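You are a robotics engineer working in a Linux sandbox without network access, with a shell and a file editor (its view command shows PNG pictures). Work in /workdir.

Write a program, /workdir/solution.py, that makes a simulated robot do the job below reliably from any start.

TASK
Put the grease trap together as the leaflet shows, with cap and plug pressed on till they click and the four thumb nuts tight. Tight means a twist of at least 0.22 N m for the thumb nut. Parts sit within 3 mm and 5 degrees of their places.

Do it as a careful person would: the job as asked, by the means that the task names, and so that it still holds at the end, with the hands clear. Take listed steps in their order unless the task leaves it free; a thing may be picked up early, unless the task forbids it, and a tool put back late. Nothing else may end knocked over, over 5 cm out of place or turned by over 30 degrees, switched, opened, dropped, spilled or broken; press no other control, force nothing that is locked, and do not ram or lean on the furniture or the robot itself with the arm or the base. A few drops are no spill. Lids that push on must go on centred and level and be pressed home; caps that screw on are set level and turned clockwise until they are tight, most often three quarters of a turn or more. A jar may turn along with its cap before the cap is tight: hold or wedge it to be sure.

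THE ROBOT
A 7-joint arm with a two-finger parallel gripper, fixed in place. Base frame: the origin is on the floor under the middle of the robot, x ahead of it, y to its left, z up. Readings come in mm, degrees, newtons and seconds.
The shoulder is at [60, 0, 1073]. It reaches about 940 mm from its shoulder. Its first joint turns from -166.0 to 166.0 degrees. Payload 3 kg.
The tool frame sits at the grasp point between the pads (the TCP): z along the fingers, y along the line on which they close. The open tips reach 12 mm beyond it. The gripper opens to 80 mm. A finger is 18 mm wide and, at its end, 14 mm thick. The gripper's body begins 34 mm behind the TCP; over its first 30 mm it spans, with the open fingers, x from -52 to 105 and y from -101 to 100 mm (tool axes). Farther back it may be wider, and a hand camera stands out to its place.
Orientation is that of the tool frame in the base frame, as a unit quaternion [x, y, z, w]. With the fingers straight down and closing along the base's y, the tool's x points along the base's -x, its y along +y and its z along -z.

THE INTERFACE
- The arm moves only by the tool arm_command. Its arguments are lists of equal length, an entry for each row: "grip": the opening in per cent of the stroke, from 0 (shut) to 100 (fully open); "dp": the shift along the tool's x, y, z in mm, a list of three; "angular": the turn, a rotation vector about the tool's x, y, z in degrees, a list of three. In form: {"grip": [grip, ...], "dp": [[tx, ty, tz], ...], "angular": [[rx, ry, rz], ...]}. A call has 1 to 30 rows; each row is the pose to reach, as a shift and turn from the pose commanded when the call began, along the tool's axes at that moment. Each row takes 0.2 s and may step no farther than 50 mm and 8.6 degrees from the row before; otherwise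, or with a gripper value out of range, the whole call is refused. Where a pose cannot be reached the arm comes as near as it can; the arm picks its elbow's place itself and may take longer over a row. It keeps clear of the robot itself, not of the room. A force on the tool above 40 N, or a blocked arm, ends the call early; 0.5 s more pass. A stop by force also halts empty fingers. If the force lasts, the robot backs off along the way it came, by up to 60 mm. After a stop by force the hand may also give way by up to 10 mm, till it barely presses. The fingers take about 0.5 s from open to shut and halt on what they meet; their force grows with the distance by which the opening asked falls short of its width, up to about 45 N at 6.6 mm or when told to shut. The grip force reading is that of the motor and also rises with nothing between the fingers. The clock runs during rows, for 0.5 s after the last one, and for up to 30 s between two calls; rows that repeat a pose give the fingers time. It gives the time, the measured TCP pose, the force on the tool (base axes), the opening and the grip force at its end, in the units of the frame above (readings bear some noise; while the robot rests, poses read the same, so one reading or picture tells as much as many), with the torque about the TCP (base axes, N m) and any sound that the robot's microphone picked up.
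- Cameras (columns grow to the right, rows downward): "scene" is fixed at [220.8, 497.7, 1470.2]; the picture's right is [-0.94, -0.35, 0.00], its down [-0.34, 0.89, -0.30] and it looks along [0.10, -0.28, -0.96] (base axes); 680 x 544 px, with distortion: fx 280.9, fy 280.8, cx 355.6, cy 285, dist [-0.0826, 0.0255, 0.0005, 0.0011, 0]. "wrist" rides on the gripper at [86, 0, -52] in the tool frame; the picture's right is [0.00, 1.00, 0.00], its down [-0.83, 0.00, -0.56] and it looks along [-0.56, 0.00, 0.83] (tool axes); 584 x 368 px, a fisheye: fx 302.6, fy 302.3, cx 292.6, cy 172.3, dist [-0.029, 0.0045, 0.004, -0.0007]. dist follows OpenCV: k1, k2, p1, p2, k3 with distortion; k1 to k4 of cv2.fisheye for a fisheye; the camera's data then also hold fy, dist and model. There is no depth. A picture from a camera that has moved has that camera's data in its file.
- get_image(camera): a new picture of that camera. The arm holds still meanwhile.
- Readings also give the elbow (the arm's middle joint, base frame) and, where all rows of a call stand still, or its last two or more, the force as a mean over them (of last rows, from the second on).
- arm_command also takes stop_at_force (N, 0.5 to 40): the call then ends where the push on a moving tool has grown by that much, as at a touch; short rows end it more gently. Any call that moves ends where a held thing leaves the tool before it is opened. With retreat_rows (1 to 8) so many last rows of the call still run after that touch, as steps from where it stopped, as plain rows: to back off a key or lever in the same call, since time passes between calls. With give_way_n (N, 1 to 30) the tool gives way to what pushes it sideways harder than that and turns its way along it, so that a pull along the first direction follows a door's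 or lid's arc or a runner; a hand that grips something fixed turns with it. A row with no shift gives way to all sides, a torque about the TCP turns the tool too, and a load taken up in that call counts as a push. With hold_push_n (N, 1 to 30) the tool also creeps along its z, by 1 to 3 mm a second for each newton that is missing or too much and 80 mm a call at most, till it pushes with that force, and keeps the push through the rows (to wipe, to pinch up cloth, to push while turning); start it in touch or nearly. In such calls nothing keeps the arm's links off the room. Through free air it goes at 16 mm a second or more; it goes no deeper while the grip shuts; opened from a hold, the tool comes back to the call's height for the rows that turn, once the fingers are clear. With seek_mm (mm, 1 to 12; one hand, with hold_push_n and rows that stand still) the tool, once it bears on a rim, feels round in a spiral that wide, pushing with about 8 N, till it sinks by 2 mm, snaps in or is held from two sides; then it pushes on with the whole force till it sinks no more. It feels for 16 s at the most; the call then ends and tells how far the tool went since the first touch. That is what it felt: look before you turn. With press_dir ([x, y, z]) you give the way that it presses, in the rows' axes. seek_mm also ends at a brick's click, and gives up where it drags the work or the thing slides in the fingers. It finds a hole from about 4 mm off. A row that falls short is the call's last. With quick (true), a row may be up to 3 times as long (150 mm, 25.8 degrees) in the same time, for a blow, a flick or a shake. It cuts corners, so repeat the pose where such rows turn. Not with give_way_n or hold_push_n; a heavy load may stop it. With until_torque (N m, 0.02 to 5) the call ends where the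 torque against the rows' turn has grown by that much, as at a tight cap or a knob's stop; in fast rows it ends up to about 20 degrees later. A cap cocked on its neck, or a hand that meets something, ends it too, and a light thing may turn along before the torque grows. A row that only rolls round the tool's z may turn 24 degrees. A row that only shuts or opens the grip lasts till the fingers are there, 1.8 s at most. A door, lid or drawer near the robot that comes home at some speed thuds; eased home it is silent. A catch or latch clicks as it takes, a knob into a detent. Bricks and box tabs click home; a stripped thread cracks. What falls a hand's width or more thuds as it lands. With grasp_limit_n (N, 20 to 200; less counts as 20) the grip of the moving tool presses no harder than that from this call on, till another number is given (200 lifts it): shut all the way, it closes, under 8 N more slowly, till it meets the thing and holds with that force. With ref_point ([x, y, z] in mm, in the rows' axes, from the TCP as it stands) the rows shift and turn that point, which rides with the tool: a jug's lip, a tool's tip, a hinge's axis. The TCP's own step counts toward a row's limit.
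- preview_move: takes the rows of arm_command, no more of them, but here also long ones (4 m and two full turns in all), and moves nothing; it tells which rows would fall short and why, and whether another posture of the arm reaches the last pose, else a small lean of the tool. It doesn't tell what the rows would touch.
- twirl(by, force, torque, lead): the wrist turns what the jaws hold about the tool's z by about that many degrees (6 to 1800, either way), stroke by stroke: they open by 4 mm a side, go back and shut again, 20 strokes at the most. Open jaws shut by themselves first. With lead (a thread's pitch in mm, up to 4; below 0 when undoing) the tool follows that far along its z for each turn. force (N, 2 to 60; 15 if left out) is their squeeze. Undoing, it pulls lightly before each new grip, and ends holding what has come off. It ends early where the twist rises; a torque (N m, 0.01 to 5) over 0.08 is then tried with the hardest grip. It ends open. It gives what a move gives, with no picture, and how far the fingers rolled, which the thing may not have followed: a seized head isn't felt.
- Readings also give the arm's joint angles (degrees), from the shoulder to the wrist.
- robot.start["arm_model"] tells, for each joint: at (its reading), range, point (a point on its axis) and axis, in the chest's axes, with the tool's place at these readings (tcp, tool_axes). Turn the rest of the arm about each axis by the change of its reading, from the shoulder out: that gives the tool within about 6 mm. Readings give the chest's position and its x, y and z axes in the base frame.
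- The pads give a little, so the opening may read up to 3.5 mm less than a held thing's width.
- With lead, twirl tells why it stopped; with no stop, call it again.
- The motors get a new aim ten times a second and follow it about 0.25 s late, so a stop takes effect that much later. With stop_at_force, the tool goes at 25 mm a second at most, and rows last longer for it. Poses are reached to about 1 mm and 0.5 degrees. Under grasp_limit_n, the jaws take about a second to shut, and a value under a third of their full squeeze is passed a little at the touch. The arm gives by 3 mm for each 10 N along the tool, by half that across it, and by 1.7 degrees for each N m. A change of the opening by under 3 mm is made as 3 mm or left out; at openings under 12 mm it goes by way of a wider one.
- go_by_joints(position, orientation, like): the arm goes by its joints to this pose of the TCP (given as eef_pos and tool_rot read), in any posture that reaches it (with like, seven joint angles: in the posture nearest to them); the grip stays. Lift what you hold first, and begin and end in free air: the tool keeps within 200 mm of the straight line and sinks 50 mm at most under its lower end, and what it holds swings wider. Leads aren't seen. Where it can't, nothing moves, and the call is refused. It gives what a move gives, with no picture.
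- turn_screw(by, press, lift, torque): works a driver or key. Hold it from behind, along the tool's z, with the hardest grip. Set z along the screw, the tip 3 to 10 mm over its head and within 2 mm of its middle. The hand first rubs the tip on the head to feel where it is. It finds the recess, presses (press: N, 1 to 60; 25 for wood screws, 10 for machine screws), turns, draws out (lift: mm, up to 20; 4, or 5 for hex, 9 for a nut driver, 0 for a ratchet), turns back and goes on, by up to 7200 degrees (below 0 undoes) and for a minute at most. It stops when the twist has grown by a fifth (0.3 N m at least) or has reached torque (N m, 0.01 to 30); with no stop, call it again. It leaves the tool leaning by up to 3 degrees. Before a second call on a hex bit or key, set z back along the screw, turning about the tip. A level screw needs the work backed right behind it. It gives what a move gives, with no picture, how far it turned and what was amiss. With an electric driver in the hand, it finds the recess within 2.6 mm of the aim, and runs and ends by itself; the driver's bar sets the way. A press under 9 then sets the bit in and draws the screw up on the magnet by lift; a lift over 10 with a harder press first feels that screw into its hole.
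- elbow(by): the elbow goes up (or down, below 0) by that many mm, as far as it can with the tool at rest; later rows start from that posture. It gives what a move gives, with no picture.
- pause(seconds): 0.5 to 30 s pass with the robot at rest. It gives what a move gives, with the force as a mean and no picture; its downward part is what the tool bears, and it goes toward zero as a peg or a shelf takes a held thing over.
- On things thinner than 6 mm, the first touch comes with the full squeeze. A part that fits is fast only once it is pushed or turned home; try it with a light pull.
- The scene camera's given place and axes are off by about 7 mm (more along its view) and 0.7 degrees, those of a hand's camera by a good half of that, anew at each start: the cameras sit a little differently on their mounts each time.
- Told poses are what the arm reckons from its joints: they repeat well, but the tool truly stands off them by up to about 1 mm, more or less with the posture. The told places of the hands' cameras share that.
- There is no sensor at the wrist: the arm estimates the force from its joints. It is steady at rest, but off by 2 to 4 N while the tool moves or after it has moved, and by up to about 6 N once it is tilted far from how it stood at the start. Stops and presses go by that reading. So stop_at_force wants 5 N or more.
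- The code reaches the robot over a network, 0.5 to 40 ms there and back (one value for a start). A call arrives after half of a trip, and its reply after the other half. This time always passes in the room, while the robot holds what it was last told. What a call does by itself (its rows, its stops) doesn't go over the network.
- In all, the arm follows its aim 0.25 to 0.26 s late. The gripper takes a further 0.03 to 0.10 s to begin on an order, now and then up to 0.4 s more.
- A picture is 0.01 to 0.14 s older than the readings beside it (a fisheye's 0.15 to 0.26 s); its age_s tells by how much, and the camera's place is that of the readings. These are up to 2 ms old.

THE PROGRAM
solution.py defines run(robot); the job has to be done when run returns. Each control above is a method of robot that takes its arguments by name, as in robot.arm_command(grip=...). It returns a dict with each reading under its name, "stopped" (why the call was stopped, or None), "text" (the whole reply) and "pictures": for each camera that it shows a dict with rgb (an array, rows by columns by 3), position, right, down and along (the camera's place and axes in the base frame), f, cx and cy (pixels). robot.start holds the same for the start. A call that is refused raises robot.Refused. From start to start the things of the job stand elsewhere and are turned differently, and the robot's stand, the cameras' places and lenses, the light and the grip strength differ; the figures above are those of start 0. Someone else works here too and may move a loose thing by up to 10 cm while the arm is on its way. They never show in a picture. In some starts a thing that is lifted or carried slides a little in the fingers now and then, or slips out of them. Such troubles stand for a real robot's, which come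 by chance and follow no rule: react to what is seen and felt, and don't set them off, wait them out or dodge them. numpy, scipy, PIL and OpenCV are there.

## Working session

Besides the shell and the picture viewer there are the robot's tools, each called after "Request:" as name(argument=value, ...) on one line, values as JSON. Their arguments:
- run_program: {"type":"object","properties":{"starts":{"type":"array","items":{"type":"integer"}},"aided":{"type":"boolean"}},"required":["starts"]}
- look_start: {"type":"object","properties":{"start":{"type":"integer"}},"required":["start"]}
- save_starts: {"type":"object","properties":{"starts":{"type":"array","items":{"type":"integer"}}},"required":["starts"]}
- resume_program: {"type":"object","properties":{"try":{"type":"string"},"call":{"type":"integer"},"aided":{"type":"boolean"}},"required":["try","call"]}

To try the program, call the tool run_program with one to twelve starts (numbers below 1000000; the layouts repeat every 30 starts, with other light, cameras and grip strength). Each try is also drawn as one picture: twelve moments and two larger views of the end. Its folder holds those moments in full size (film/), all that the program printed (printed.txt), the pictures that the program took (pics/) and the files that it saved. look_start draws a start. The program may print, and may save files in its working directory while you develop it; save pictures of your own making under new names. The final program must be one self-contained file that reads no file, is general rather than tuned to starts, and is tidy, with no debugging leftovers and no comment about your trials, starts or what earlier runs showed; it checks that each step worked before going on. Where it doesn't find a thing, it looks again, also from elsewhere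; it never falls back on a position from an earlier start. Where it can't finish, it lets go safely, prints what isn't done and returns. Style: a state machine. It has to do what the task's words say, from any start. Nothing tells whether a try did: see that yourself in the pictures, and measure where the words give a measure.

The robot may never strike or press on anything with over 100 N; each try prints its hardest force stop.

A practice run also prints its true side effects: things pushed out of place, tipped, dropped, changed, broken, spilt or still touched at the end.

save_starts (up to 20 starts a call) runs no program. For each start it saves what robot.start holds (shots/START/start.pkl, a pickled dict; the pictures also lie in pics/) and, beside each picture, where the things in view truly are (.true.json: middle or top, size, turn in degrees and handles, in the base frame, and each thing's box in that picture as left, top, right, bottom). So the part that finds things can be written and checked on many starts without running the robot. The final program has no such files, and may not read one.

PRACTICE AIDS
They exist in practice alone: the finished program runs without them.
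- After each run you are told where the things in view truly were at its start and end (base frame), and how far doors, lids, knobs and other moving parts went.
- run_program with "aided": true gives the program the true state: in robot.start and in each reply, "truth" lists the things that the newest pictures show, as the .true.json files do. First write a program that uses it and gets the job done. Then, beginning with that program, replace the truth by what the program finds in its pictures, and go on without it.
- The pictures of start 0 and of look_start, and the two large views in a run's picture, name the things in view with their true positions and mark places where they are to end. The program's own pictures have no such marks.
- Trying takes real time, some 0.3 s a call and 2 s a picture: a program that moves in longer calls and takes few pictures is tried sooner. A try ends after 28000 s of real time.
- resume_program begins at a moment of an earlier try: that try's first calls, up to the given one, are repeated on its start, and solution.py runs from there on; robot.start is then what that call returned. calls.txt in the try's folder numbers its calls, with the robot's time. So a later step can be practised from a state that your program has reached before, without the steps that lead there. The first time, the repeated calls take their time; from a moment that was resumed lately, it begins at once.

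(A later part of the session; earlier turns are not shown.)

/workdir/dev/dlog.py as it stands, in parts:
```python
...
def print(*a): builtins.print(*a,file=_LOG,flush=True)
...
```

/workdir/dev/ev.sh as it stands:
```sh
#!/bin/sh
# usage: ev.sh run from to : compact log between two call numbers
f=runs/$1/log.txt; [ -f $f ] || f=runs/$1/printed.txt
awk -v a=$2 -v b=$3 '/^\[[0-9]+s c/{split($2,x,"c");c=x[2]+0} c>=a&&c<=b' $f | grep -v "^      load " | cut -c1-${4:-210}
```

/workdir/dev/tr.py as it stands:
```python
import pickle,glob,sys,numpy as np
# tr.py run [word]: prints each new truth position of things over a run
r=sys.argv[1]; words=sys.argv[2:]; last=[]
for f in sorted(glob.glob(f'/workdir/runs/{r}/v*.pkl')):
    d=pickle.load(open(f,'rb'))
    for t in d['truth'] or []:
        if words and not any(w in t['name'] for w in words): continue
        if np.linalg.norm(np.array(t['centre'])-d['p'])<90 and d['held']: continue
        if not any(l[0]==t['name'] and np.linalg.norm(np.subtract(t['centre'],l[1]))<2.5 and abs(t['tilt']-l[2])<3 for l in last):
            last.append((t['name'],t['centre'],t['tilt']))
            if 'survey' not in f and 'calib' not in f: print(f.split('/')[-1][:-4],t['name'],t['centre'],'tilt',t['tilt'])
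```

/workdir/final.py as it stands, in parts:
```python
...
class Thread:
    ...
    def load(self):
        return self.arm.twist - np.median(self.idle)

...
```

```bash
cd /workdir && sh dev/ev.sh 032_start136 150 225 230; for s in 126 145 148; do echo == $s; grep -A7 "press cap" runs/032_start$s/log.txt | grep -v noted | cut -c1-220 | head -22; done
```

```text
[365s c153 432r] bring cap held [-0.2  0.  28.8] open 38.7 F [0.6 0.9 0.2]
    look v037_bring [598.6 389.2 963.9] spin -55 err [-0.6  0.5  0.1] q3 -7.9
      truth held [ 0.2 -0.1 12.9] 0 pipe cap
      fit measure_held [1.1 1.2 0.  0.  0.  0. ] sup 0.26 shown 0.65
[369s c155 436r] set_down cap held [-0.2  0.  28.8] open 38.7 F [-0.9  1.7 -0.9]
    look v038_set_down [ 479.7  410.  1059.8] spin -0 err [ 0.1 -0.1 -0.2] q3 4.2
      truth pipe cap [448.0, 222.0, 753.0] tilt 0 local [ 110.9 -224.8   13. ]
      fit track_trap [ 0. -0.  0.  0.  0.  0.] sup 0.91 shown 1.00
[390s c163 460r] find cap 
    look v039_find [ 387.2  186.9 1039.8] spin -0 err [ 0.3  0.1 -0.2] q3 -3.9
      truth pipe cap [448.0, 222.0, 753.0] tilt 0 local [ 109.8 -225.4   13. ]
    look v040_find [ 482.2  160.6 1040.2] spin 99 err [-0.2 -0.2  0.2] q3 0.1
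      truth pipe cap [448.0, 222.0, 753.0] tilt 0 local [ 109.8 -225.4   13. ]
      noted scum(839,10)0.56 bask(761,-69)0.30 wash(776,428)0.48 wash(738,367)0.30 thum(184,345)0.31 bask(414,536)0.50 thum(680,-98)0.44 thum(843,72)0.17
      noted bask(390,517)0.43 cap(666,478F)0.15
      fit_part confirm [447.3 221.4 740. ] tilt 0 [-0.   0.1  0.   0.   0.  -6.7] sup 0.87 shown 1.00
[400s c170 483r] approach cap at [447.3 221.4 740. ] tilt 0 pitch 0 roll 0 off 0 slant 0 swerve 0 aside False spin 10 room 12
    look v041_approach [447.2 221.4 819. ] spin 10 err [-0.1 -0.   0. ] q3 11.1
      truth pipe cap [448.0, 222.0, 753.0] tilt 0 local [ 109.8 -225.4   13. ]
      fit_part approach [447.7 221.6 740. ] tilt 0 [ 0.4 -0.1  0.   0.   0.   9.7] sup 0.98 shown 1.00
      view sup 0.98
[414s c173 491r] take cap 
[426s c177 500r] bring cap held [ 0.   0.  29.2] open 38.7 F [-0.5  0.2 -1.6]
    look v042_bring [600.1 388.7 964.3] spin 75 err [ 0.1 -0.1  0.1] q3 19.0
      truth held [ 0.4 -0.  12.9] 0 pipe cap
      fit measure_held [1.  0.2 0.  0.  0.  0. ] sup 0.54 shown 0.62
      fit track_trap [0.2 0.1 0.  0.  0.  0.1] sup 0.93 shown 0.56
[431s c180 505r] insert cap 
[437s c181 511r] release cap over -0.7 F [0.1 0.2 1.7] xy [-0.3 -0.1]
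[439s c184 514r] press cap 
[460s c194 543r] retake cap 
    look v043_retake [ 576.   371.4 1039.9] spin -0 err [ 0.   0.1 -0.1] q3 9.2
      truth pipe cap [601.0, 390.0, 870.0] tilt 0 local [ 98.8   1.3 130. ]
    look v044_retake [ 618.1  365.3 1039.8] spin 93 err [ 0.2  0.8 -0.2] q3 19.5
      truth pipe cap [601.0, 390.0, 870.0] tilt 0 local [ 98.8   1.3 130. ]
      fit_part retake [599.8 389.7 856.2] tilt 2 [-1.   0.2 -1.3 -1.6  1.2 -7.5] sup 0.98 shown 1.00
      fit_part retake [600.5 388.9 870.4] tilt 3 [ 0.1  0.2  1.9 -2.1 -2.6  6.1] sup 0.52 shown 1.00
      fit_part retake [600.3 388.9 870.2] tilt 3 [-0.1  0.1 -9.3 -3.  -1.7  6.4] sup 0.53 shown 1.00
      fit_part retake [600.8 389.  876.7] tilt 3 [  0.3   0.4 -13.8  -0.6   3.2   0. ] sup 0.26 shown 1.00
      fit_part retake [600.6 389.6 902.6] tilt 0 [-0.3  0.7  1.1  0.3 -0.3  5. ] sup 0.07 shown 1.00
      fit_part retake [599.3 389.8 905.8] tilt 1 [-1.4  0.3 -6.7  0.8  0.7 -7.5] sup 0.05 shown 1.00
      fit_part retake [600.5 388.8 923.5] tilt 0 [ 0.1  0.1 -0.  -0.   0.  -0. ] sup 0.00 shown 1.00
      fit_part retake [600.1 388.8 934.3] tilt 0 [-0.2 -0.2 -0.2  0.  -0.  -0. ] sup 0.00 shown 1.00
      noted bask(414,536)0.20 thum(640,480)0.04 cap(849,249F)0.28
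      noted bask(-47,592)0.16
[465s c198 566r] approach cap at [599.8 389.7 856.2] tilt 2 pitch -4 roll 0 off 0 slant 0 swerve 0 aside False spin 70 room 6
    look v045_approach [600.7 390.1 935. ] spin 70 err [-0.1  0.4 -0.2] q3 15.1
      truth pipe cap [601.0, 390.0, 870.0] tilt 0 local [ 98.8   1.3 130. ]
      fit_part approach [600.2 390.1 856.4] tilt 1 [-0.1  0.6  0.2  2.4 -1.6 -1.9] sup 0.94 shown 1.00
      view sup 0.94
[474s c201 573r] take cap 
[485s c205 581r] bring cap held [-2.   0.  29.1] open 38.5 F [-1.1  0.3 -0.3]
    look v046_bring [600.1 388.9 964.1] spin 75 err [-0.2  0.1 -0. ] q3 16.8
      truth held [-0.8  0.4 14. ] 0 pipe cap
      fit measure_held [0.5 0.2 0.  0.  0.  0. ] sup 0.54 shown 0.58
      fit track_trap [-0.1  0.3  0.   0.   0.  -0. ] sup 0.97 shown 0.53
[487s c208 585r] insert cap 
[493s c209 591r] release cap over -1.1 F [-1.5  1.5  3. ] xy [-0.3  0.1]
[496s c212 593r] press cap 
[516s c222 618r] retake cap 
    look v047_retake [ 576.1  371.7 1040.3] spin 0 err [-0.   0.1  0.3] q3 6.7
      truth pipe cap [601.0, 390.0, 870.0] tilt 0 local [ 98.9   1.  130. ]
    look v048_retake [ 617.9  365.1 1039.7] spin 92 err [-0.1  0.3 -0.3] q3 17.0
      truth pipe cap [601.0, 390.0, 870.0] tilt 0 local [ 98.9   1.  130. ]
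      fit_part retake [601.3 389.3 856.7] tilt 1 [ 0.7  0.6 -0.8  0.1 -1.4  8. ] sup 0.97 shown 1.00
      fit_part retake [600.6 388.7 871.5] tilt 2 [ 0.4 -0.2  3.  -1.3 -1.2 -4.2] sup 0.52 shown 1.00
      fit_part retake [600.9 388.6 871.4] tilt 2 [ 0.6 -0.1 -8.1 -1.1 -2.  -4.7] sup 0.52 shown 1.00
      fit_part retake [601.4 388.9 880.8] tilt 2 [ 0.9  0.3 -9.7  0.1  1.6  2.8] sup 0.16 shown 1.00
      fit_part retake [600.6 389.4 901.4] tilt 1 [ -0.1   0.3  -0.1  -0.3   0.9 -10.7] sup 0.04 shown 1.00
      fit_part retake [599.5 389.2 907.6] tilt 1 [-0.8 -0.6 -4.9  0.5 -0.4  4.7] sup 0.04 shown 1.00
      fit_part retake [599.7 385.3 922.1] tilt 1 [ 1.2 -3.7 -1.4  0.9  0.3 -0.4] sup 0.02 shown 1.00
      fit_part retake [600.5 389.1 934.5] tilt 0 [0. 0. 0. 0. 0. 0.] sup 0.00 shown 1.00
      noted bask(414,536)0.05 cap(849,248F)0.39 bask(817,105)0.22 cap(795,325F)0.16 thum(801,337)0.18
      noted bask(-45,586)0.22 cap(789,401F)0.21 wash(712,354)0.15
== 126
[615s c235 683r] press cap 
      >> 631.3 [533.7 392.1 904.3] [-1.4 -1.7  4.1] open 0.0 ['stopped in row 2: the force on the tool passed its limit at 49 N (the readings are from after the stop); the commanded pose is now the measured one']
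[632s c245 710r] retake cap 
    look v054_retake [ 506.   369.9 1039.3] spin 0 err [-0.9 -0.4 -0.7] q3 14.1
      truth pipe cap [530.0, 390.0, 879.0] tilt 180 local [ 98.8   0.4 139. ]
    look v055_retake [ 548.1  366.3 1038.9] spin 93 err [-1.  -0.1 -1.1] q3 19.8
      truth pipe cap [530.0, 390.0, 879.0] tilt 180 local [ 98.8   0.4 139. ]
      fit_part retake [529.9 391.  856.7] tilt 2 [-1.1  1.  -0.8 -0.9  2.   7.4] sup 0.95 shown 1.00
--
[671s c263 768r] press cap 
      >> 688.9 [532.7 392.1 904.4] [-2.9 -1.4  4.7] open 0.0 ['stopped in row 2: the force on the tool passed its limit at 49 N (the readings are from after the stop); the commanded pose is now the measured one']
[690s c273 794r] retake cap 
    look v058_retake [ 505.6  369.4 1038.9] spin -0 err [-0.9 -0.7 -1.1] q3 10.5
      truth pipe cap [531.0, 390.0, 879.0] tilt 180 local [ 99.7   1.6 139. ]
    look v059_retake [ 548.3  365.6 1038.6] spin 93 err [-0.4 -0.6 -1.4] q3 16.2
      truth pipe cap [531.0, 390.0, 879.0] tilt 180 local [ 99.7   1.6 139. ]
      fit_part retake [530.9 389.9 856.6] tilt 2 [ 0.5  1.4 -0.9 -1.7 -0.1 -1. ] sup 0.95 shown 1.00
--
[727s c291 850r] press cap 
      >> 743.7 [533.1 392.6 904.2] [-0.9 -0.3  4.8] open 0.0 ['stopped in row 2: the force on the tool passed its limit at 54 N (the readings are from after the stop); the commanded pose is now the measured one']
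[744s c301 875r] retake cap 
    look v062_retake [ 505.4  369.1 1039.5] spin -0 err [-1.1 -1.3 -0.5] q3 7.7
== 145
[624s c262 789r] press cap 
      >> 639.3 [565.9 380.2 904.3] [-0.4 -1.4  7.5] open 0.0 ['stopped in row 2: the force on the tool passed its limit at 52 N (the readings are from after the stop); the commanded pose is now the measured one']
[640s c272 812r] retake cap 
    look v068_retake [ 536.9  358.2 1039.6] spin -0 err [-0.8 -0.9 -0.4] q3 -4.5
      truth pipe cap [563.0, 379.0, 879.0] tilt 179 local [ 97.   -0.2 139. ]
    look v069_retake [ 579.1  353.2 1039.9] spin 93 err [-0.7  0.  -0.1] q3 3.6
      truth pipe cap [563.0, 379.0, 879.0] tilt 179 local [ 97.   -0.2 139. ]
      fit_part retake [562.9 378.  857.3] tilt 2 [-1.3  0.7 -0.2  0.4 -2.1  6.6] sup 0.92 shown 1.00
--
[679s c290 861r] press cap 
      >> 693.9 [566.7 379.8 904.5] [0.  0.4 3.8] open 0.0 ['stopped in row 2: the force on the tool passed its limit at 55 N (the readings are from after the stop); the commanded pose is now the measured one']
[695s c300 887r] retake cap 
    look v072_retake [ 536.5  359.5 1038.7] spin -0 err [-1.4  0.3 -1.3] q3 -7.0
      truth pipe cap [561.0, 377.0, 879.0] tilt 179 local [100.   -0.6 139. ]
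    look v073_retake [ 578.7  353.2 1038.9] spin 93 err [-1.2 -0.  -1.1] q3 1.2
      truth pipe cap [561.0, 377.0, 879.0] tilt 179 local [100.   -0.6 139. ]
      fit_part retake [560.5 377.1 856.9] tilt 3 [ 1.  -1.  -0.6 -2.5 -1.7  8.1] sup 0.97 shown 1.00
--
[733s c318 932r] press cap 
      >> 747.7 [566.1 379.1 904.2] [-0.1  0.7  4.8] open 0.0 ['stopped in row 2: the force on the tool passed its limit at 48 N (the readings are from after the stop); the commanded pose is now the measured one']
[749s c328 959r] retake cap 
    look v076_retake [ 536.3  358.3 1039.1] spin 0 err [-1.4 -0.6 -0.9] q3 -9.5
== 148
[273s c125 334r] press cap 
      >> 290.1 [432.6 558.3 903.3] [ 1.2 -0.3  1.1] open 0.3 ['stopped in row 2: the force on the tool passed its limit at 50 N (the readings are from after the stop); the commanded pose is now the measured one']
[291s c135 361r] retake cap 
    look v030_retake [ 413.3  528.5 1039.2] spin -0 err [ 0.  -0.7 -0.8] q3 5.5
      truth pipe cap [433.0, 557.0, 879.0] tilt 180 local [ 99.4   4.2 139. ]
    look v031_retake [ 454.5  537.  1039.1] spin 92 err [-0.4 -0.5 -0.9] q3 16.6
      truth pipe cap [433.0, 557.0, 879.0] tilt 180 local [ 99.4   4.2 139. ]
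      fit_part retake [432.  557.3 857.2] tilt 2 [ 0.3  3.8 -0.3  1.9  1.1 -4.8] sup 0.89 shown 1.00
--
[328s c153 403r] press cap 
      >> 344.9 [433.  558.5 903.5] [ 0.8 -0.1  1.5] open 0.0 ['stopped in row 2: the force on the tool passed its limit at 48 N (the readings are from after the stop); the commanded pose is now the measured one']
[346s c163 430r] retake cap 
    look v034_retake [ 413.1  527.3 1039.1] spin 0 err [-0.5 -1.8 -0.9] q3 4.5
      truth pipe cap [430.0, 557.0, 879.0] tilt 180 local [ 97.   2. 139.]
    look v035_retake [ 455.   536.8 1039.2] spin 93 err [-0.2 -0.6 -0.8] q3 15.5
      truth pipe cap [430.0, 557.0, 879.0] tilt 180 local [ 97.   2. 139.]
      fit_part retake [428.4 555.7 856.9] tilt 3 [-2.4 -0.1 -0.6 -3.   0.7  7.5] sup 0.95 shown 1.00
--
[544s c241 668r] press cap 
      >> 561.9 [433.3 557.3 903. ] [0.  0.  3.1] open 0.0 ['stopped in row 2: the force on the tool passed its limit at 51 N (the readings are from after the stop); the commanded pose is now the measured one']
[563s c251 697r] retake cap 
    look v052_retake [ 411.8  527.8 1038.8] spin -0 err [-1.8 -1.  -1.2] q3 1.5
```

```bash
cd /workdir && cat runs/032_start136/calls.txt | sed -n 178,196p | cut -c1-250; grep -h -A4 "press cap" runs/027_start13*/log.txt | cut -c1-200 | head -40
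```

```text
178 429.6 s get_image
179 430.6 s arm_command
180 436.7 s arm_command
181 437.4 s arm_command
182 438.3 s arm_command
183 439.4 s arm_command
184 443.4 s arm_command
185 444.6 s arm_command
186 448.7 s arm_command
187 450.2 s arm_command
188 451.3 s arm_command
189 454.8 s arm_command
190 455.7 s arm_command
191 457.0 s arm_command
192 457.9 s arm_command
193 459.6 s arm_command
194 461.3 s arm_command
195 461.3 s get_image
196 465.3 s arm_command
[412s c170 449r] press cap 
      >> 420.4 [439.8 489.7 895.9] [-3.5 -2.8 27.9] open 0.0 ['heard: snap']
[422s c174 460r] check cap sounds snap
    look v044_check [ 420.4  464.4 1010. ] spin -0 err [-0.2 -0.2  0. ] q3 18.2
      fit track_trap [-0.  -0.4  0.   0.   0.  -0. ] sup 0.81 shown 0.93
--
[408s c169 452r] press cap 
      >> 416.7 [582.7 379.  895.6] [-3.3 -2.7 28.2] open 0.0 ['heard: snap']
[418s c173 463r] check cap sounds snap
    look v041_check [ 556.4  359.9 1010.4] spin -0 err [-0.1 -0.2  0.4] q3 2.3
      fit track_trap [ 0.  -0.5  0.   0.   0.  -0.1] sup 0.79 shown 0.92
--
[419s c182 461r] press cap 
      >> 427.4 [474.6 518.8 895.3] [-3.6 -3.4 24.8] open 0.0 ['heard: snap']
[429s c186 472r] check cap sounds snap
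    look v044_check [ 454.2  493.9 1009.8] spin 0 err [-0.2  0.3 -0.2] q3 10.0
      fit track_trap [-0.3 -0.9  0.   0.   0.   0.1] sup 0.86 shown 0.90
--
[408s c176 430r] press cap 
      >> 417.3 [507.6 409.  895.9] [-2.6 -3.2 28.7] open 0.0 ['heard: snap']
[419s c180 439r] check cap sounds snap
    look v041_check [ 484.4  387.  1010.1] spin -0 err [-0.2 -0.2  0.1] q3 -1.5
      fit track_trap [-0.2 -0.8  0.   0.   0.   0. ] sup 0.85 shown 1.00
```

```bash
cd /workdir && for s in 116 119 120 122 123 126 135 136 140 145 147 148; do echo "== $s"; python3 dev/tr.py 032_start$s "dip pipe" | tail -2; grep -A2 "press cap" runs/032_start$s/log.txt | grep -c snap; done
```

```text
== 116
v023_set_down dip pipe [547.0, 115.0, 758.0] tilt 90
v029_set_down dip pipe [404.0, -888.0, 18.0] tilt 90
0
== 119
v038_set_down dip pipe [657.0, -361.0, 799.0] tilt 0
v043_check dip pipe [707.0, 4.0, 807.0] tilt 0
0
== 120
v016_lost dip pipe [443.0, 484.0, 824.0] tilt 0
v021_check dip pipe [443.0, 484.0, 807.0] tilt 0
2
== 122
v021_check dip pipe [495.0, 566.0, 807.0] tilt 0
v259_check dip pipe [495.0, 569.0, 807.0] tilt 0
0
== 123
v124_set_down dip pipe [621.0, 32.0, 799.0] tilt 0
v129_check dip pipe [474.0, 441.0, 807.0] tilt 0
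2
== 126
v013_lost dip pipe [607.0, 91.0, 758.0] tilt 90
v025_check dip pipe [530.0, 390.0, 807.0] tilt 180
0
== 135
v020_set_down dip pipe [619.0, 140.0, 799.0] tilt 0
v025_check dip pipe [564.0, 502.0, 807.0] tilt 0
0
== 136
v020_set_down dip pipe [460.0, 213.0, 799.0] tilt 180
v025_check dip pipe [600.0, 390.0, 807.0] tilt 180
0
== 140
v068_set_down dip pipe [579.0, 139.0, 757.0] tilt 90
v074_find dip pipe [671.0, 48.0, 758.0] tilt 90
0
== 145
v036_set_down dip pipe [801.0, 168.0, 762.0] tilt 94
v049_check dip pipe [562.0, 378.0, 807.0] tilt 0
0
== 147
v021_check dip pipe [459.0, 531.0, 807.0] tilt 0
2
== 148
v016_lost dip pipe [429.0, 558.0, 831.0] tilt 3
v021_check dip pipe [431.0, 556.0, 807.0] tilt 0
0
```

```bash
cd /workdir && for s in 126 145 148; do echo "== $s"; awk '/lost cap/{p=1} /press cap/{if(p&&n++>0)exit} p' runs/032_start$s/log.txt | grep -v noted | grep -v "    look" | cut -c1-190 | head -60; done
```

```text
== 126
[292s c119 344r] lost cap at [649.4  33.3 939.8] local [ 435.2 -168.   199.8]
      truth pipe cap [726.0, 74.0, 753.0] tilt 180 local [460.9 -85.2  13. ]
[300s c127 352r] find cap 
      truth pipe cap [726.0, 74.0, 753.0] tilt 180 local [460.9 -85.2  13. ]
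      truth pipe cap [726.0, 74.0, 753.0] tilt 180 local [460.9 -85.2  13. ]
      fit_part confirm [726.   74.6 740. ] tilt 0 [-2.5 -4.3  0.   0.   0.  -2.8] sup 0.55 shown 1.00
      fit_part confirm [724.9  76.  732.1] tilt 7 [-1.2  1.3 -7.9  4.4  5.6 -1.1] sup 0.89 shown 1.00
      fit_fallen confirm [735.9  86.2 741.9] tilt 63 [-0.2 -0.4 -0.2 -1.3  1.9  0.9] sup 0.88 shown 1.00
[307s c131 369r] approach cap at [724.9  76.  732.1] tilt 7 pitch 0 roll 0 off 0 slant 0 swerve 0 aside False spin 10 room 9
      truth pipe cap [726.0, 74.0, 753.0] tilt 180 local [460.9 -85.2  13. ]
      fit_part approach [725.7  74.1 731.6] tilt 1 [ 0.9 -1.8 -0.3 -4.2 -4.9 -2.6] sup 0.82 shown 1.00
      view sup 0.82
[322s c134 378r] take cap 
[334s c138 406r] bring cap held [-0.2  0.  28.6] open 38.4 F [-1.6 -0.9 -1.3]
      truth held [-0.2 -0.2 21.1] 180 pipe cap
      fit measure_held [-0.2 -0.3  0.   0.   0.   0. ] sup 0.28 shown 0.62
[338s c140 411r] set_down cap held [-0.2  0.  28.6] open 38.4 F [-0.6 -0.9  0.1]
      fit track_trap [0. 0. 0. 0. 0. 0.] sup 0.85 shown 1.00
[365s c151 437r] find cap 
      fit_part confirm [649.7  33.6 740. ] tilt 0 [-2.9 -3.9  0.   0.   0.   2.4] sup 0.57 shown 1.00
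      fit_part confirm [648.8  35.8 730.6] tilt 7 [-0.2  2.4 -9.4  7.   0.3  4.3] sup 0.90 shown 1.00
      fit_fallen confirm [648.9  33.1 765.3] tilt 176 [-0.4  0.9  0.2  3.7  1.1  4.7] sup 0.91 shown 1.00
[373s c155 458r] approach cap at [648.8  35.8 730.6] tilt 7 pitch 0 roll 0 off 0 slant 0 swerve 0 aside False spin -20 room 12
      fit_part approach [648.9  33.5 731.3] tilt 1 [-0.7 -2.1  1.  -6.1  0.  -1.1] sup 0.83 shown 1.00
      view sup 0.83
[389s c158 468r] take cap 
[401s c162 477r] bring cap held [ 0.2  0.  29.2] open 38.1 F [-0.6 -0.9 -0.2]
      truth held [ 0.  -0.6 21.7] 180 pipe cap
      fit measure_held [ 0.2 -0.2  0.   0.   0.   0. ] sup 0.26 shown 0.61
[406s c164 484r] set_down cap held [ 0.2  0.  29.2] open 38.1 F [-1.4 -0.6  1.1]
      truth pipe cap [649.0, 32.0, 753.0] tilt 180 local [ 436.3 -168.9   13. ]
      fit track_trap [ 0. -0.  0.  0.  0.  0.] sup 0.86 shown 1.00
[430s c172 507r] find cap 
      truth pipe cap [649.0, 32.0, 753.0] tilt 180 local [ 436.  -169.2   13. ]
      truth pipe cap [649.0, 32.0, 753.0] tilt 180 local [ 436.  -169.2   13. ]
      fit_part confirm [647.4  32.7 740. ] tilt 0 [ 1.6 -0.8  0.   0.   0.   2.3] sup 0.50 shown 1.00
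      fit_part confirm [647.7  34.8 730.9] tilt 8 [ 1.8  1.1 -9.1  7.7 -2.4  2.4] sup 0.91 shown 1.00
      fit_fallen confirm [659.   43.5 742.1] tilt 62 [-1.   0.4  0.7  2.   0.2  1.2] sup 0.90 shown 1.00
[438s c176 525r] approach cap at [647.7  34.8 730.9] tilt 8 pitch 0 roll 0 off 0 slant 0 swerve 0 aside False spin -20 room 12
      truth pipe cap [649.0, 32.0, 753.0] tilt 180 local [ 436.  -169.2   13. ]
      fit_part approach [648.1  32.7 731.4] tilt 1 [-1.4 -1.6  0.8 -6.8  2.2 -2.3] sup 0.83 shown 1.00
      view sup 0.83
[454s c179 536r] take cap 
[466s c183 546r] bring cap held [-0.3  0.  29. ] open 38.1 F [ 0.1  0.2 -1. ]
      truth held [-0.3 -0.1 21.7] 180 pipe cap
      fit measure_held [ 0.3 -0.1  0.   0.   0.   0. ] sup 0.28 shown 0.62
[472s c185 552r] set_down cap held [-0.3  0.  29. ] open 38.1 F [-1.  -0.8  0.7]
      truth pipe cap [654.0, 34.0, 753.0] tilt 180 local [ 438.1 -164.3   13. ]
      fit track_trap [ 0. -0.  0.  0.  0.  0.] sup 0.87 shown 1.00
[496s c193 572r] find cap 
      truth pipe cap [654.0, 34.0, 753.0] tilt 180 local [ 438.2 -163.8   13. ]
      truth pipe cap [654.0, 34.0, 753.0] tilt 180 local [ 438.2 -163.8   13. ]
      fit_part confirm [653.9  33.9 740. ] tilt 0 [ 0.8 -5.6  0.   0.   0.  -2.1] sup 0.50 shown 1.00
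      fit_part confirm [652.2  35.7 730.9] tilt 7 [-0.6  2.4 -9.1  6.5  2.5 -4.8] sup 0.95 shown 1.00
      fit_fallen confirm [650.9  34.1 765.4] tilt 169 [ 0.7 -0.8 -0.  -2.3 -2.5 -1.1] sup 0.92 shown 1.00
[504s c197 583r] approach cap at [652.2  35.7 730.9] tilt 7 pitch 0 roll 0 off 0 slant 0 swerve 0 aside False spin -20 room 12
      truth pipe cap [654.0, 34.0, 753.0] tilt 180 local [ 438.2 -163.8   13. ]
      fit_part approach [653.1  34.3 731.8] tilt 1 [ 0.2 -1.5  1.1 -5.3 -2.4 -4.2] sup 0.81 shown 1.00
      view sup 0.81
[519s c200 594r] take cap 
== 145
[510s c218 641r] lost cap at [557.2 103.7 974. ] local [311.6 172.4 234. ]
      truth pipe cap [623.0, 126.0, 753.0] tilt 180 local [252.2 208.4  13. ]
[514s c223 648r] find cap 
      truth pipe cap [623.0, 126.0, 753.0] tilt 180 local [252.2 208.4  13. ]
      truth pipe cap [623.0, 126.0, 753.0] tilt 180 local [252.2 208.4  13. ]
      fit_part confirm [622.2 125.7 740. ] tilt 0 [0.6 4.3 0.  0.  0.  4.7] sup 0.53 shown 1.00
      fit_part confirm [621.6 126.6 732.3] tilt 5 [ 0.1  1.1 -7.7  4.6  1.5 -1.5] sup 0.89 shown 1.00
      fit_fallen confirm [632.1 136.8 743.5] tilt 62 [-0.5 -0.4  0.1 -1.3  0.8  2.8] sup 0.89 shown 1.00
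[521s c227 686r] approach cap at [621.6 126.6 732.3] tilt 5 pitch 24 roll 0 off 0 slant 0 swerve 0 aside False spin 40 room 2
      truth pipe cap [623.0, 126.0, 753.0] tilt 180 local [252.2 208.4  13. ]
      fit_part approach [622.2 127.3 731.9] tilt 5 [ 0.9  0.2 -0.4  0.1 -3.4  1.1] sup 0.53 shown 1.00
      view sup 0.53
[541s c230 697r] take cap 
[552s c234 707r] bring cap held [13.3  0.  29. ] open 38.2 F [ 1.2 -1.  -0.5]
      truth held [ 0.5 -0.8 21.5] 180 pipe cap
      fit measure_held [-2.3 -0.3  0.   0.   0.   0. ] sup 0.25 shown 0.73
[555s c236 711r] set_down cap held [13.3  0.  29. ] open 38.2 F [ 1.  -1.2  0.2]
      truth pipe cap [771.0, 80.0, 753.0] tilt 180 local [192.2 351.4  13. ]
      fit track_trap [-0. -0.  0.  0.  0.  0.] sup 0.94 shown 0.96
[578s c244 739r] find cap 
      truth pipe cap [771.0, 80.0, 753.0] tilt 180 local [193.  350.8  13. ]
      truth pipe cap [771.0, 80.0, 753.0] tilt 180 local [193.  350.8  13. ]
      fit_part confirm [770.   80.6 740. ] tilt 0 [-0.9 -3.2  0.   0.   0.  -0.6] sup 0.53 shown 1.00
      fit_part confirm [772.5  80.5 731.7] tilt 4 [ 2.4 -0.8 -8.3 -0.2 -4.2  0.9] sup 0.88 shown 1.00
      fit_fallen confirm [769.7  80.2 766.9] tilt 175 [-0.5  0.4 -0.4  1.   2.6 -4.5] sup 0.87 shown 1.00
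[586s c248 755r] approach cap at [772.5  80.5 731.7] tilt 4 pitch 0 roll 0 off 0 slant 0 swerve 0 aside False spin 100 room 11
      truth pipe cap [771.0, 80.0, 753.0] tilt 180 local [193.  350.8  13. ]
      fit_part approach [771.1  80.8 731.4] tilt 1 [-1.3  0.6 -0.2  1.   3.7 -0.8] sup 0.87 shown 1.00
      view sup 0.87
[599s c251 765r] take cap 
[611s c255 775r] bring cap held [ 1.2  0.  29.1] open 37.8 F [0.3 0.5 1. ]
      truth held [ 0.2 -0.6 21.4] 180 pipe cap
      fit measure_held [ 0.4 -0.4  0.   0.   0.   0. ] sup 0.47 shown 0.62
      fit track_trap [ 0.6 -0.6  0.   0.   0.   0. ] sup 0.81 shown 0.45
[616s c258 781r] insert cap 
[622s c259 787r] release cap over 2.1 F [-0.2  0.2  6.9] xy [-1.2  0.1]
[624s c262 789r] press cap 
      >> 639.3 [565.9 380.2 904.3] [-0.4 -1.4  7.5] open 0.0 ['stopped in row 2: the force on the tool passed its limit at 52 N (the readings are from after the stop); the commanded pose is 
[640s c272 812r] retake cap 
      truth pipe cap [563.0, 379.0, 879.0] tilt 179 local [ 97.   -0.2 139. ]
      truth pipe cap [563.0, 379.0, 879.0] tilt 179 local [ 97.   -0.2 139. ]
      fit_part retake [562.9 378.  857.3] tilt 2 [-1.3  0.7 -0.2  0.4 -2.1  6.6] sup 0.92 shown 1.00
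      fit_part retake [562.9 377.8 857.4] tilt 3 [ -1.1   0.8 -11.1   0.8  -2.8   6.2] sup 0.91 shown 1.00
      fit_part retake [563.2 377.7 870. ] tilt 4 [-1.1  1.1 -9.5  2.7 -3.5  7.8] sup 0.54 shown 1.00
      fit_part retake [562.7 378.6 890.4] tilt 1 [-1.7  0.3 -0.1  1.1 -0.8  1.5] sup 0.23 shown 1.00
      fit_part retake [561.8 377.4 892.5] tilt 3 [-0.2 -0.1 -9.   0.8 -2.6  6.8] sup 0.21 shown 1.00
      fit_part retake [560.7 378.9 904.2] tilt 0 [-0.7 -1.9 -8.3 -0.1 -0.1 -6. ] sup 0.08 shown 1.00
      fit_part retake [563.  376.9 913.4] tilt 1 [ -0.3   1.3 -10.1  -1.3  -0.2   3.9] sup 0.06 shown 1.00
      fit_part retake [561.8 377.2 934.5] tilt 0 [-0.1  0.   0.  -0.  -0.   0. ] sup 0.00 shown 1.00
[646s c276 831r] approach cap at [562.9 378.  857.3] tilt 2 pitch -8 roll 0 off 0 slant 0 swerve 0 aside False spin 40 room 9
      truth pipe cap [563.0, 379.0, 879.0] tilt 179 local [ 97.   -0.2 139. ]
      fit_part approach [562.5 378.  857.9] tilt 3 [ 0.  -0.3  0.6 -0.7 -0.6 -8. ] sup 0.93 shown 1.00
      view sup 0.93
[656s c279 837r] take cap 
[666s c283 846r] bring cap held [-4.5  0.  27.7] open 37.4 F [-0.2 -0.3  0.4]
      truth held [-0.4 -0.7 21.5] 179 pipe cap
      fit measure_held [-0.9 -0.5  0.   0.   0.   0. ] sup 0.51 shown 0.59
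      fit track_trap [-0.2  0.1  0.   0.   0.   0. ] sup 0.96 shown 0.47
[670s c286 852r] insert cap 
[676s c287 858r] release cap over 0.2 F [0.3 0.6 5.7] xy [ 0.5 -0.3]
== 148
[219s c102 272r] lost cap at [559.  239.1 939.3] local [ 411.7 -136.3  199.3]
[224s c107 279r] find cap 
      fit_part confirm [649.2 277.7 740. ] tilt 0 [-1.5  4.   0.   0.   0.   4.1] sup 0.53 shown 1.00
      fit_part confirm [649.  278.8 731.5] tilt 4 [ 0.1  1.2 -8.5  4.4  0.7  6. ] sup 0.86 shown 1.00
      fit_fallen confirm [648.9 276.7 766.5] tilt 176 [-0.1 -0.  -0.  -0.1  0.5  2.4] sup 0.87 shown 1.00
[231s c111 288r] approach cap at [649.  278.8 731.5] tilt 4 pitch 0 roll 0 off 0 slant 0 swerve 0 aside False spin -10 room 12
      fit_part approach [650.1 278.  731.6] tilt 0 [ 0.7 -1.1  0.2 -4.5 -0.7 -0.8] sup 0.83 shown 1.00
      view sup 0.83
[247s c114 297r] take cap 
[259s c118 320r] bring cap held [-0.1  0.  29.8] open 38.0 F [ 1.4 -1.2 -1. ]
      truth held [ 1.2 -0.9 19.2] 180 pipe cap
      fit measure_held [-0.8  0.6  0.   0.   0.   0. ] sup 0.47 shown 0.63
      fit track_trap [ 0.4 -0.2  0.   0.   0.  -0. ] sup 0.88 shown 0.57
[264s c121 327r] insert cap 
[271s c122 332r] release cap over 2.9 F [-0.8 -0.8  3.3] xy [0.3 1.5]
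[273s c125 334r] press cap 
      >> 290.1 [432.6 558.3 903.3] [ 1.2 -0.3  1.1] open 0.3 ['stopped in row 2: the force on the tool passed its limit at 50 N (the readings are from after the stop); the commanded pose is 
[291s c135 361r] retake cap 
      truth pipe cap [433.0, 557.0, 879.0] tilt 180 local [ 99.4   4.2 139. ]
      truth pipe cap [433.0, 557.0, 879.0] tilt 180 local [ 99.4   4.2 139. ]
      fit_part retake [432.  557.3 857.2] tilt 2 [ 0.3  3.8 -0.3  1.9  1.1 -4.8] sup 0.89 shown 1.00
      fit_part retake [431.6 556.6 857.3] tilt 1 [  0.3   3.  -11.2  -0.9   1.   -5.7] sup 0.90 shown 1.00
      fit_part retake [432.2 555.6 870.7] tilt 4 [ 0.6  2.7 -8.8 -2.8 -2.6  4.5] sup 0.50 shown 1.00
      fit_part retake [431.8 553.3 894. ] tilt 2 [ 1.9  0.7  3.5 -2.3  0.2 -2.8] sup 0.21 shown 1.00
      fit_part retake [430.1 554.3 896.3] tilt 3 [ 0.1  0.2 -5.2 -2.6  0.2  9.3] sup 0.22 shown 1.00
      fit_part retake [431.2 556.  908. ] tilt 3 [-0.4  2.3 -4.5  0.7  2.5 -1.1] sup 0.11 shown 1.00
      fit_part retake [433.5 553.7 923.9] tilt 2 [ 2.8  2.2  0.4 -0.3 -1.6  5.3] sup 0.07 shown 1.00
      fit_part retake [433.7 555.5 925.7] tilt 4 [ 2.7  3.  -8.8 -1.6  3.6  0.7] sup 0.08 shown 1.00
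[297s c139 374r] approach cap at [431.6 556.6 857.3] tilt 1 pitch 0 roll 0 off 0 slant 0 swerve 0 aside False spin 80 room 2
      truth pipe cap [433.0, 557.0, 879.0] tilt 180 local [ 99.4   4.2 139. ]
      fit_part approach [432.2 557.5 858.4] tilt 4 [-0.1  1.1  1.2  3.7  2.7 -6.2] sup 0.72 shown 1.00
      view sup 0.72
[305s c142 380r] take cap 
[316s c146 389r] bring cap held [ 0.   0.  28.2] open 38.0 F [ 0.5  0.9 -3. ]
      truth held [ 1.5 -0.1 21.1] 180 pipe cap
      fit measure_held [1.1 0.4 0.  0.  0.  0. ] sup 0.36 shown 0.59
      fit track_trap [ 0.3  0.2  0.   0.   0.  -0. ] sup 0.91 shown 0.56
[319s c149 394r] insert cap 
[325s c150 400r] release cap over 0.6 F [ 1.4 -0.4  2.7] xy [-0.1  0.1]
```

```bash
cd /workdir && for d in runs/0[0-2]*_start* runs/032*; do f=$d/log.txt; [ -f $f ] || f=$d/printed.txt; [ -f $f ] || continue; l=$(grep SUMMARY $f | tail -1); n=$(echo "$l" | sed 's/FORCED:[a-z]* \(pipe \|nut \|plate \)\?lost:[a-z]*//g' | grep -o "lost:[a-z]*" | tr '\n' ' '); [ -n "$n" ] && echo "$d $n"; done; ls -d runs/*_start* | wc -l
```

```text
runs/018_start58 lost:dip 
runs/020_start100 lost:lid 
runs/020_start93 lost:plug 
runs/023_start121 lost:washer 
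runs/023_start138 lost:washer 
runs/023_start143 lost:washer lost:washer lost:washer lost:washer lost:washer lost:washer lost:washer lost:washer 
runs/027_start130 lost:weir lost:scum lost:dip 
runs/027_start142 lost:basket lost:plug 
runs/027_start144 lost:plug 
runs/032_start119 lost:plug 
runs/032_start145 lost:washer 
runs/032_start148 lost:cap 
79
```

```bash
cd /workdir && cat dev/crop.py; for s in 116 119 123 126 135 136 140 145; do echo "== $s"; grep -m1 "lost dip" runs/032_start$s/log.txt | cut -c1-120; python3 dev/tr.py 032_start$s "dip pipe" | head -4; grep "approach dip" runs/032_start$s/log.txt | cut -c1-170 | head -5; done
```

```text
exec(open('dev/vlib.py').read())
# crop.py x,y,z halfsize_mm cols files...
P=np.array(list(map(float,sys.argv[1].split(',')))); half=float(sys.argv[2]); ims=[]
for f in sys.argv[4:]:
    if ',' in f: P=np.array(list(map(float,f.split(',')))); continue
    v=load(f); uv=v.project(P)
    if not (0<uv[0]<584 and 0<uv[1]<368): continue
    r=half*302/np.linalg.norm(P-v.eye); im=(255*(np.clip(v.d['pic']['rgb'][:,:,::-1],0,255)/255.)**.75).astype(np.uint8)
    s=150/r; im=cv2.warpAffine(im,np.array([[s,0,150-s*uv[0]],[0,s,150-s*uv[1]]]),(300,300),flags=cv2.INTER_CUBIC)
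    cv2.putText(im,f.split('/')[-1][:-4],(4,16),0,.5,(0,255,255),1); ims.append(im)
tile(ims[:18],int(sys.argv[3]))
== 116
[107s c53 191r] lost dip pipe at [ 549.4  115.9 1030.3] local [ 430.7 -163.4  290.3]
v016_lost dip pipe [468.0, 115.0, 758.0] tilt 90
v023_set_down dip pipe [547.0, 115.0, 758.0] tilt 90
v029_set_down dip pipe [404.0, -888.0, 18.0] tilt 90
[81s c45 171r] approach dip pipe at [549.6 115.7 740. ] tilt 0 pitch 0 roll 0 off 0 slant 0 swerve 0 aside False spin 10 room 12
[122s c65 213r] approach dip pipe at [409.7 109.5 758. ] tilt 90 pitch 18 roll -6 off 0 slant 0 swerve 0 aside True spin 171 room 1
[164s c81 242r] approach dip pipe at [409.9 109.5 758. ] tilt 90 pitch 2 roll 0 off 0 slant 0 swerve 0 aside True spin 170 room 0
[234s c107 309r] approach dip pipe at [493.7  90.5 758. ] tilt 90 pitch 10 roll -6 off 0 slant 0 swerve 0 aside True spin 190 room 7
== 119
[144s c71 242r] lost dip pipe at [ 661.1 -348.4 1048. ] local [450.8 -44.3 308. ]
v028_lost dip pipe [636.0, -432.0, 765.0] tilt 83
v032_set_down dip pipe [699.0, -362.0, 758.0] tilt 90
v038_set_down dip pipe [657.0, -361.0, 799.0] tilt 0
v043_check dip pipe [707.0, 4.0, 807.0] tilt 0
[117s c63 218r] approach dip pipe at [ 661.4 -348.7  740. ] tilt 0 pitch 0 roll 0 off 0 slant 0 swerve 0 aside False spin 10 room 12
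[155s c80 263r] approach dip pipe at [ 615.2 -486.6  758. ] tilt 90 pitch -34 roll 0 off 0 slant 0 swerve 0 aside True spin 100 room 12
[218s c102 324r] approach dip pipe at [ 754.4 -380.5  758. ] tilt 90 pitch 26 roll 0 off 0 slant 0 swerve 0 aside True spin 12 room 7
[271s c120 377r] approach dip pipe at [ 656.9 -361.6  740. ] tilt 0 pitch 0 roll 0 off 0 slant 0 swerve 0 aside False spin 10 room 12
== 123
[106s c53 195r] lost dip pipe at [ 635.5   36.3 1065. ] local [262.8 403.5 325. ]
v016_lost dip pipe [731.0, 48.0, 762.0] tilt 86
v118_set_down dip pipe [672.0, 39.0, 759.0] tilt 89
v124_set_down dip pipe [621.0, 32.0, 799.0] tilt 0
v129_check dip pipe [474.0, 441.0, 807.0] tilt 0
[80s c45 168r] approach dip pipe at [636.2  36.  740. ] tilt 0 pitch 0 roll 0 off 0 slant 0 swerve 0 aside False spin 10 room 12
[209s c103 322r] approach dip pipe at [675.6  35.1 758. ] tilt 90 pitch 10 roll 0 off 0 slant 0 swerve 0 aside True spin 188 room 12
[679s c312 1029r] approach dip pipe at [675.7  35.1 758. ] tilt 90 pitch -18 roll 0 off 0 slant 0 swerve 0 aside True spin 8 room 12
[754s c341 1167r] approach dip pipe at [615.5  27.6 758. ] tilt 90 pitch -34 roll 0 off 0 slant 0 swerve 0 aside True spin 7 room 12
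[810s c362 1247r] approach dip pipe at [621.5  31.7 740. ] tilt 0 pitch 0 roll 0 off 0 slant 0 swerve 0 aside False spin 10 room 12
== 126
[92s c44 155r] lost dip pipe at [ 559.8   97.4 1064.6] local [ 326.6 -186.1  324.6]
v013_lost dip pipe [607.0, 91.0, 758.0] tilt 90
v025_check dip pipe [530.0, 390.0, 807.0] tilt 180
[65s c36 134r] approach dip pipe at [560.   97.8 740. ] tilt 0 pitch 0 roll 0 off 0 slant 0 swerve 0 aside False spin 10 room 12
[103s c53 172r] approach dip pipe at [548.8  94.2 758. ] tilt 90 pitch 26 roll 0 off 0 slant 0 swerve 0 aside True spin 169 room -5
[137s c63 208r] approach dip pipe at [666.7  89.6 758. ] tilt 90 pitch -46 roll -6 off 0 slant 0 swerve 0 aside True spin 165 room 6
[197s c85 257r] approach dip pipe at [563.2  98.6 740. ] tilt 0 pitch 0 roll 0 off 0 slant 0 swerve 0 aside False spin 10 room 12
== 135
[111s c54 164r] lost dip pipe at [ 617.8  276.8 1065. ] local [ 298.8 -117.1  325. ]
v016_lost dip pipe [541.0, 247.0, 758.0] tilt 90
v020_set_down dip pipe [619.0, 140.0, 799.0] tilt 0
v025_check dip pipe [564.0, 502.0, 807.0] tilt 0
[81s c45 142r] approach dip pipe at [606.7 134.9 740. ] tilt 0 pitch 0 roll 0 off 0 slant 0 swerve 0 aside False spin 10 room 12
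[122s c62 197r] approach dip pipe at [572.2 198.6 758. ] tilt 90 pitch 26 roll 0 off 0 slant 0 swerve 0 aside True spin -88 room -1
[188s c85 267r] approach dip pipe at [618.4 140.1 740. ] tilt 0 pitch 0 roll 0 off 0 slant 0 swerve 0 aside False spin 10 room 12
== 136
[102s c50 184r] lost dip pipe at [ 447.7  220.7 1065.2] local [ 110.7 -226.8  325.2]
v016_lost dip pipe [555.0, 209.0, 757.0] tilt 90
v020_set_down dip pipe [460.0, 213.0, 799.0] tilt 180
v025_check dip pipe [600.0, 390.0, 807.0] tilt 180
[76s c42 162r] approach dip pipe at [448.4 221.4 740. ] tilt 0 pitch 0 roll 0 off 0 slant 0 swerve 0 aside False spin 10 room 12
[114s c59 201r] approach dip pipe at [598.3 248.1 758. ] tilt 90 pitch 26 roll 0 off 0 slant 0 swerve 0 aside True spin 21 room -9
[173s c83 252r] approach dip pipe at [459.7 213.  740. ] tilt 0 pitch 0 roll 0 off 0 slant 0 swerve 0 aside False spin 10 room 12
== 140
[106s c53 178r] lost dip pipe at [ 622.7  157.8 1030.6] local [ 374.1 -199.6  290.6]
v016_lost dip pipe [541.0, 214.0, 758.0] tilt 90
v023_set_down dip pipe [559.0, 201.0, 758.0] tilt 90
v029_set_down dip pipe [607.0, 152.0, 758.0] tilt 90
v035_set_down dip pipe [621.0, 167.0, 758.0] tilt 90
[80s c45 159r] approach dip pipe at [622.7 158.2 740. ] tilt 0 pitch 0 roll 0 off 0 slant 0 swerve 0 aside False spin 10 room 12
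[117s c62 204r] approach dip pipe at [566.5 161.8 758. ] tilt 90 pitch -42 roll -6 off 0 slant 0 swerve 0 aside True spin 85 room -6
[152s c74 229r] approach dip pipe at [566.6 161.5 758. ] tilt 90 pitch 6 roll 0 off 0 slant 0 swerve 0 aside True spin -93 room -2
[219s c96 292r] approach dip pipe at [521.9 154.6 758. ] tilt 90 pitch 2 roll 0 off 0 slant 0 swerve 0 aside True spin 27 room 2
[289s c124 371r] approach dip pipe at [554.  125.1 758. ] tilt 90 pitch -2 roll -6 off 0 slant 0 swerve 0 aside True spin 191 room 5
== 145
[148s c79 243r] lost dip pipe at [ 766.8   82.2 1065.4] local [193.5 346.3 325.4]
v026_lost dip pipe [817.0, 140.0, 758.0] tilt 90
v030_set_down dip pipe [725.0, 81.0, 757.0] tilt 90
v036_set_down dip pipe [801.0, 168.0, 762.0] tilt 94
v049_check dip pipe [562.0, 378.0, 807.0] tilt 0
[121s c71 220r] approach dip pipe at [767.5  82.8 740. ] tilt 0 pitch 0 roll 0 off 0 slant 0 swerve 0 aside False spin 10 room 12
[159s c88 265r] approach dip pipe at [788.3 190.7 758. ] tilt 90 pitch 18 roll 0 off 0 slant 0 swerve 0 aside True spin -68 room -9
[235s c116 329r] approach dip pipe at [668.2  65.9 758. ] tilt 90 pitch 18 roll -6 off 0 slant 1 swerve 0 aside True spin 188 room 7
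[317s c147 417r] approach dip pipe at [800.4 229.9 758. ] tilt 90 pitch -46 roll -6 off 0 slant 0 swerve 0 aside True spin -100 room -9
[375s c168 491r] approach dip pipe at [766.8  81.2 740. ] tilt 0 pitch 0 roll 0 off 0 slant 0 swerve 0 aside False spin 10 room 12
```

```bash
cd /workdir && python3 dev/crop.py 541,214,758 80 4 runs/032_start140/v01[6-9]*.pkl runs/032_start140/v02[0-2]*.pkl 555,209,757 runs/032_start136/v01[6-9]*.pkl 607,91,758 runs/032_start126/v01[3-6]*.pkl; python3 - <<'E'
import pickle
d=pickle.load(open('/workdir/runs/032_start136/v017_find.pkl','rb'))
for t in d['truth']:
    if 'pipe' in t['name']: print(t)
E
```

```text
{'name': 'dip pipe', 'centre': [555.0, 209.0, 757.0], 'size': [36.0, 36.0, 118.0], 'yaw': 132.0, 'tilt': 90, 'foot_top_z': [732.0, 783.0]}
{'name': 'pipe cap', 'centre': [649.0, 264.0, 753.0], 'size': [40.0, 40.0, 26.0], 'yaw': 166.0, 'tilt': 0, 'foot_top_z': [740.0, 766.0]}
```

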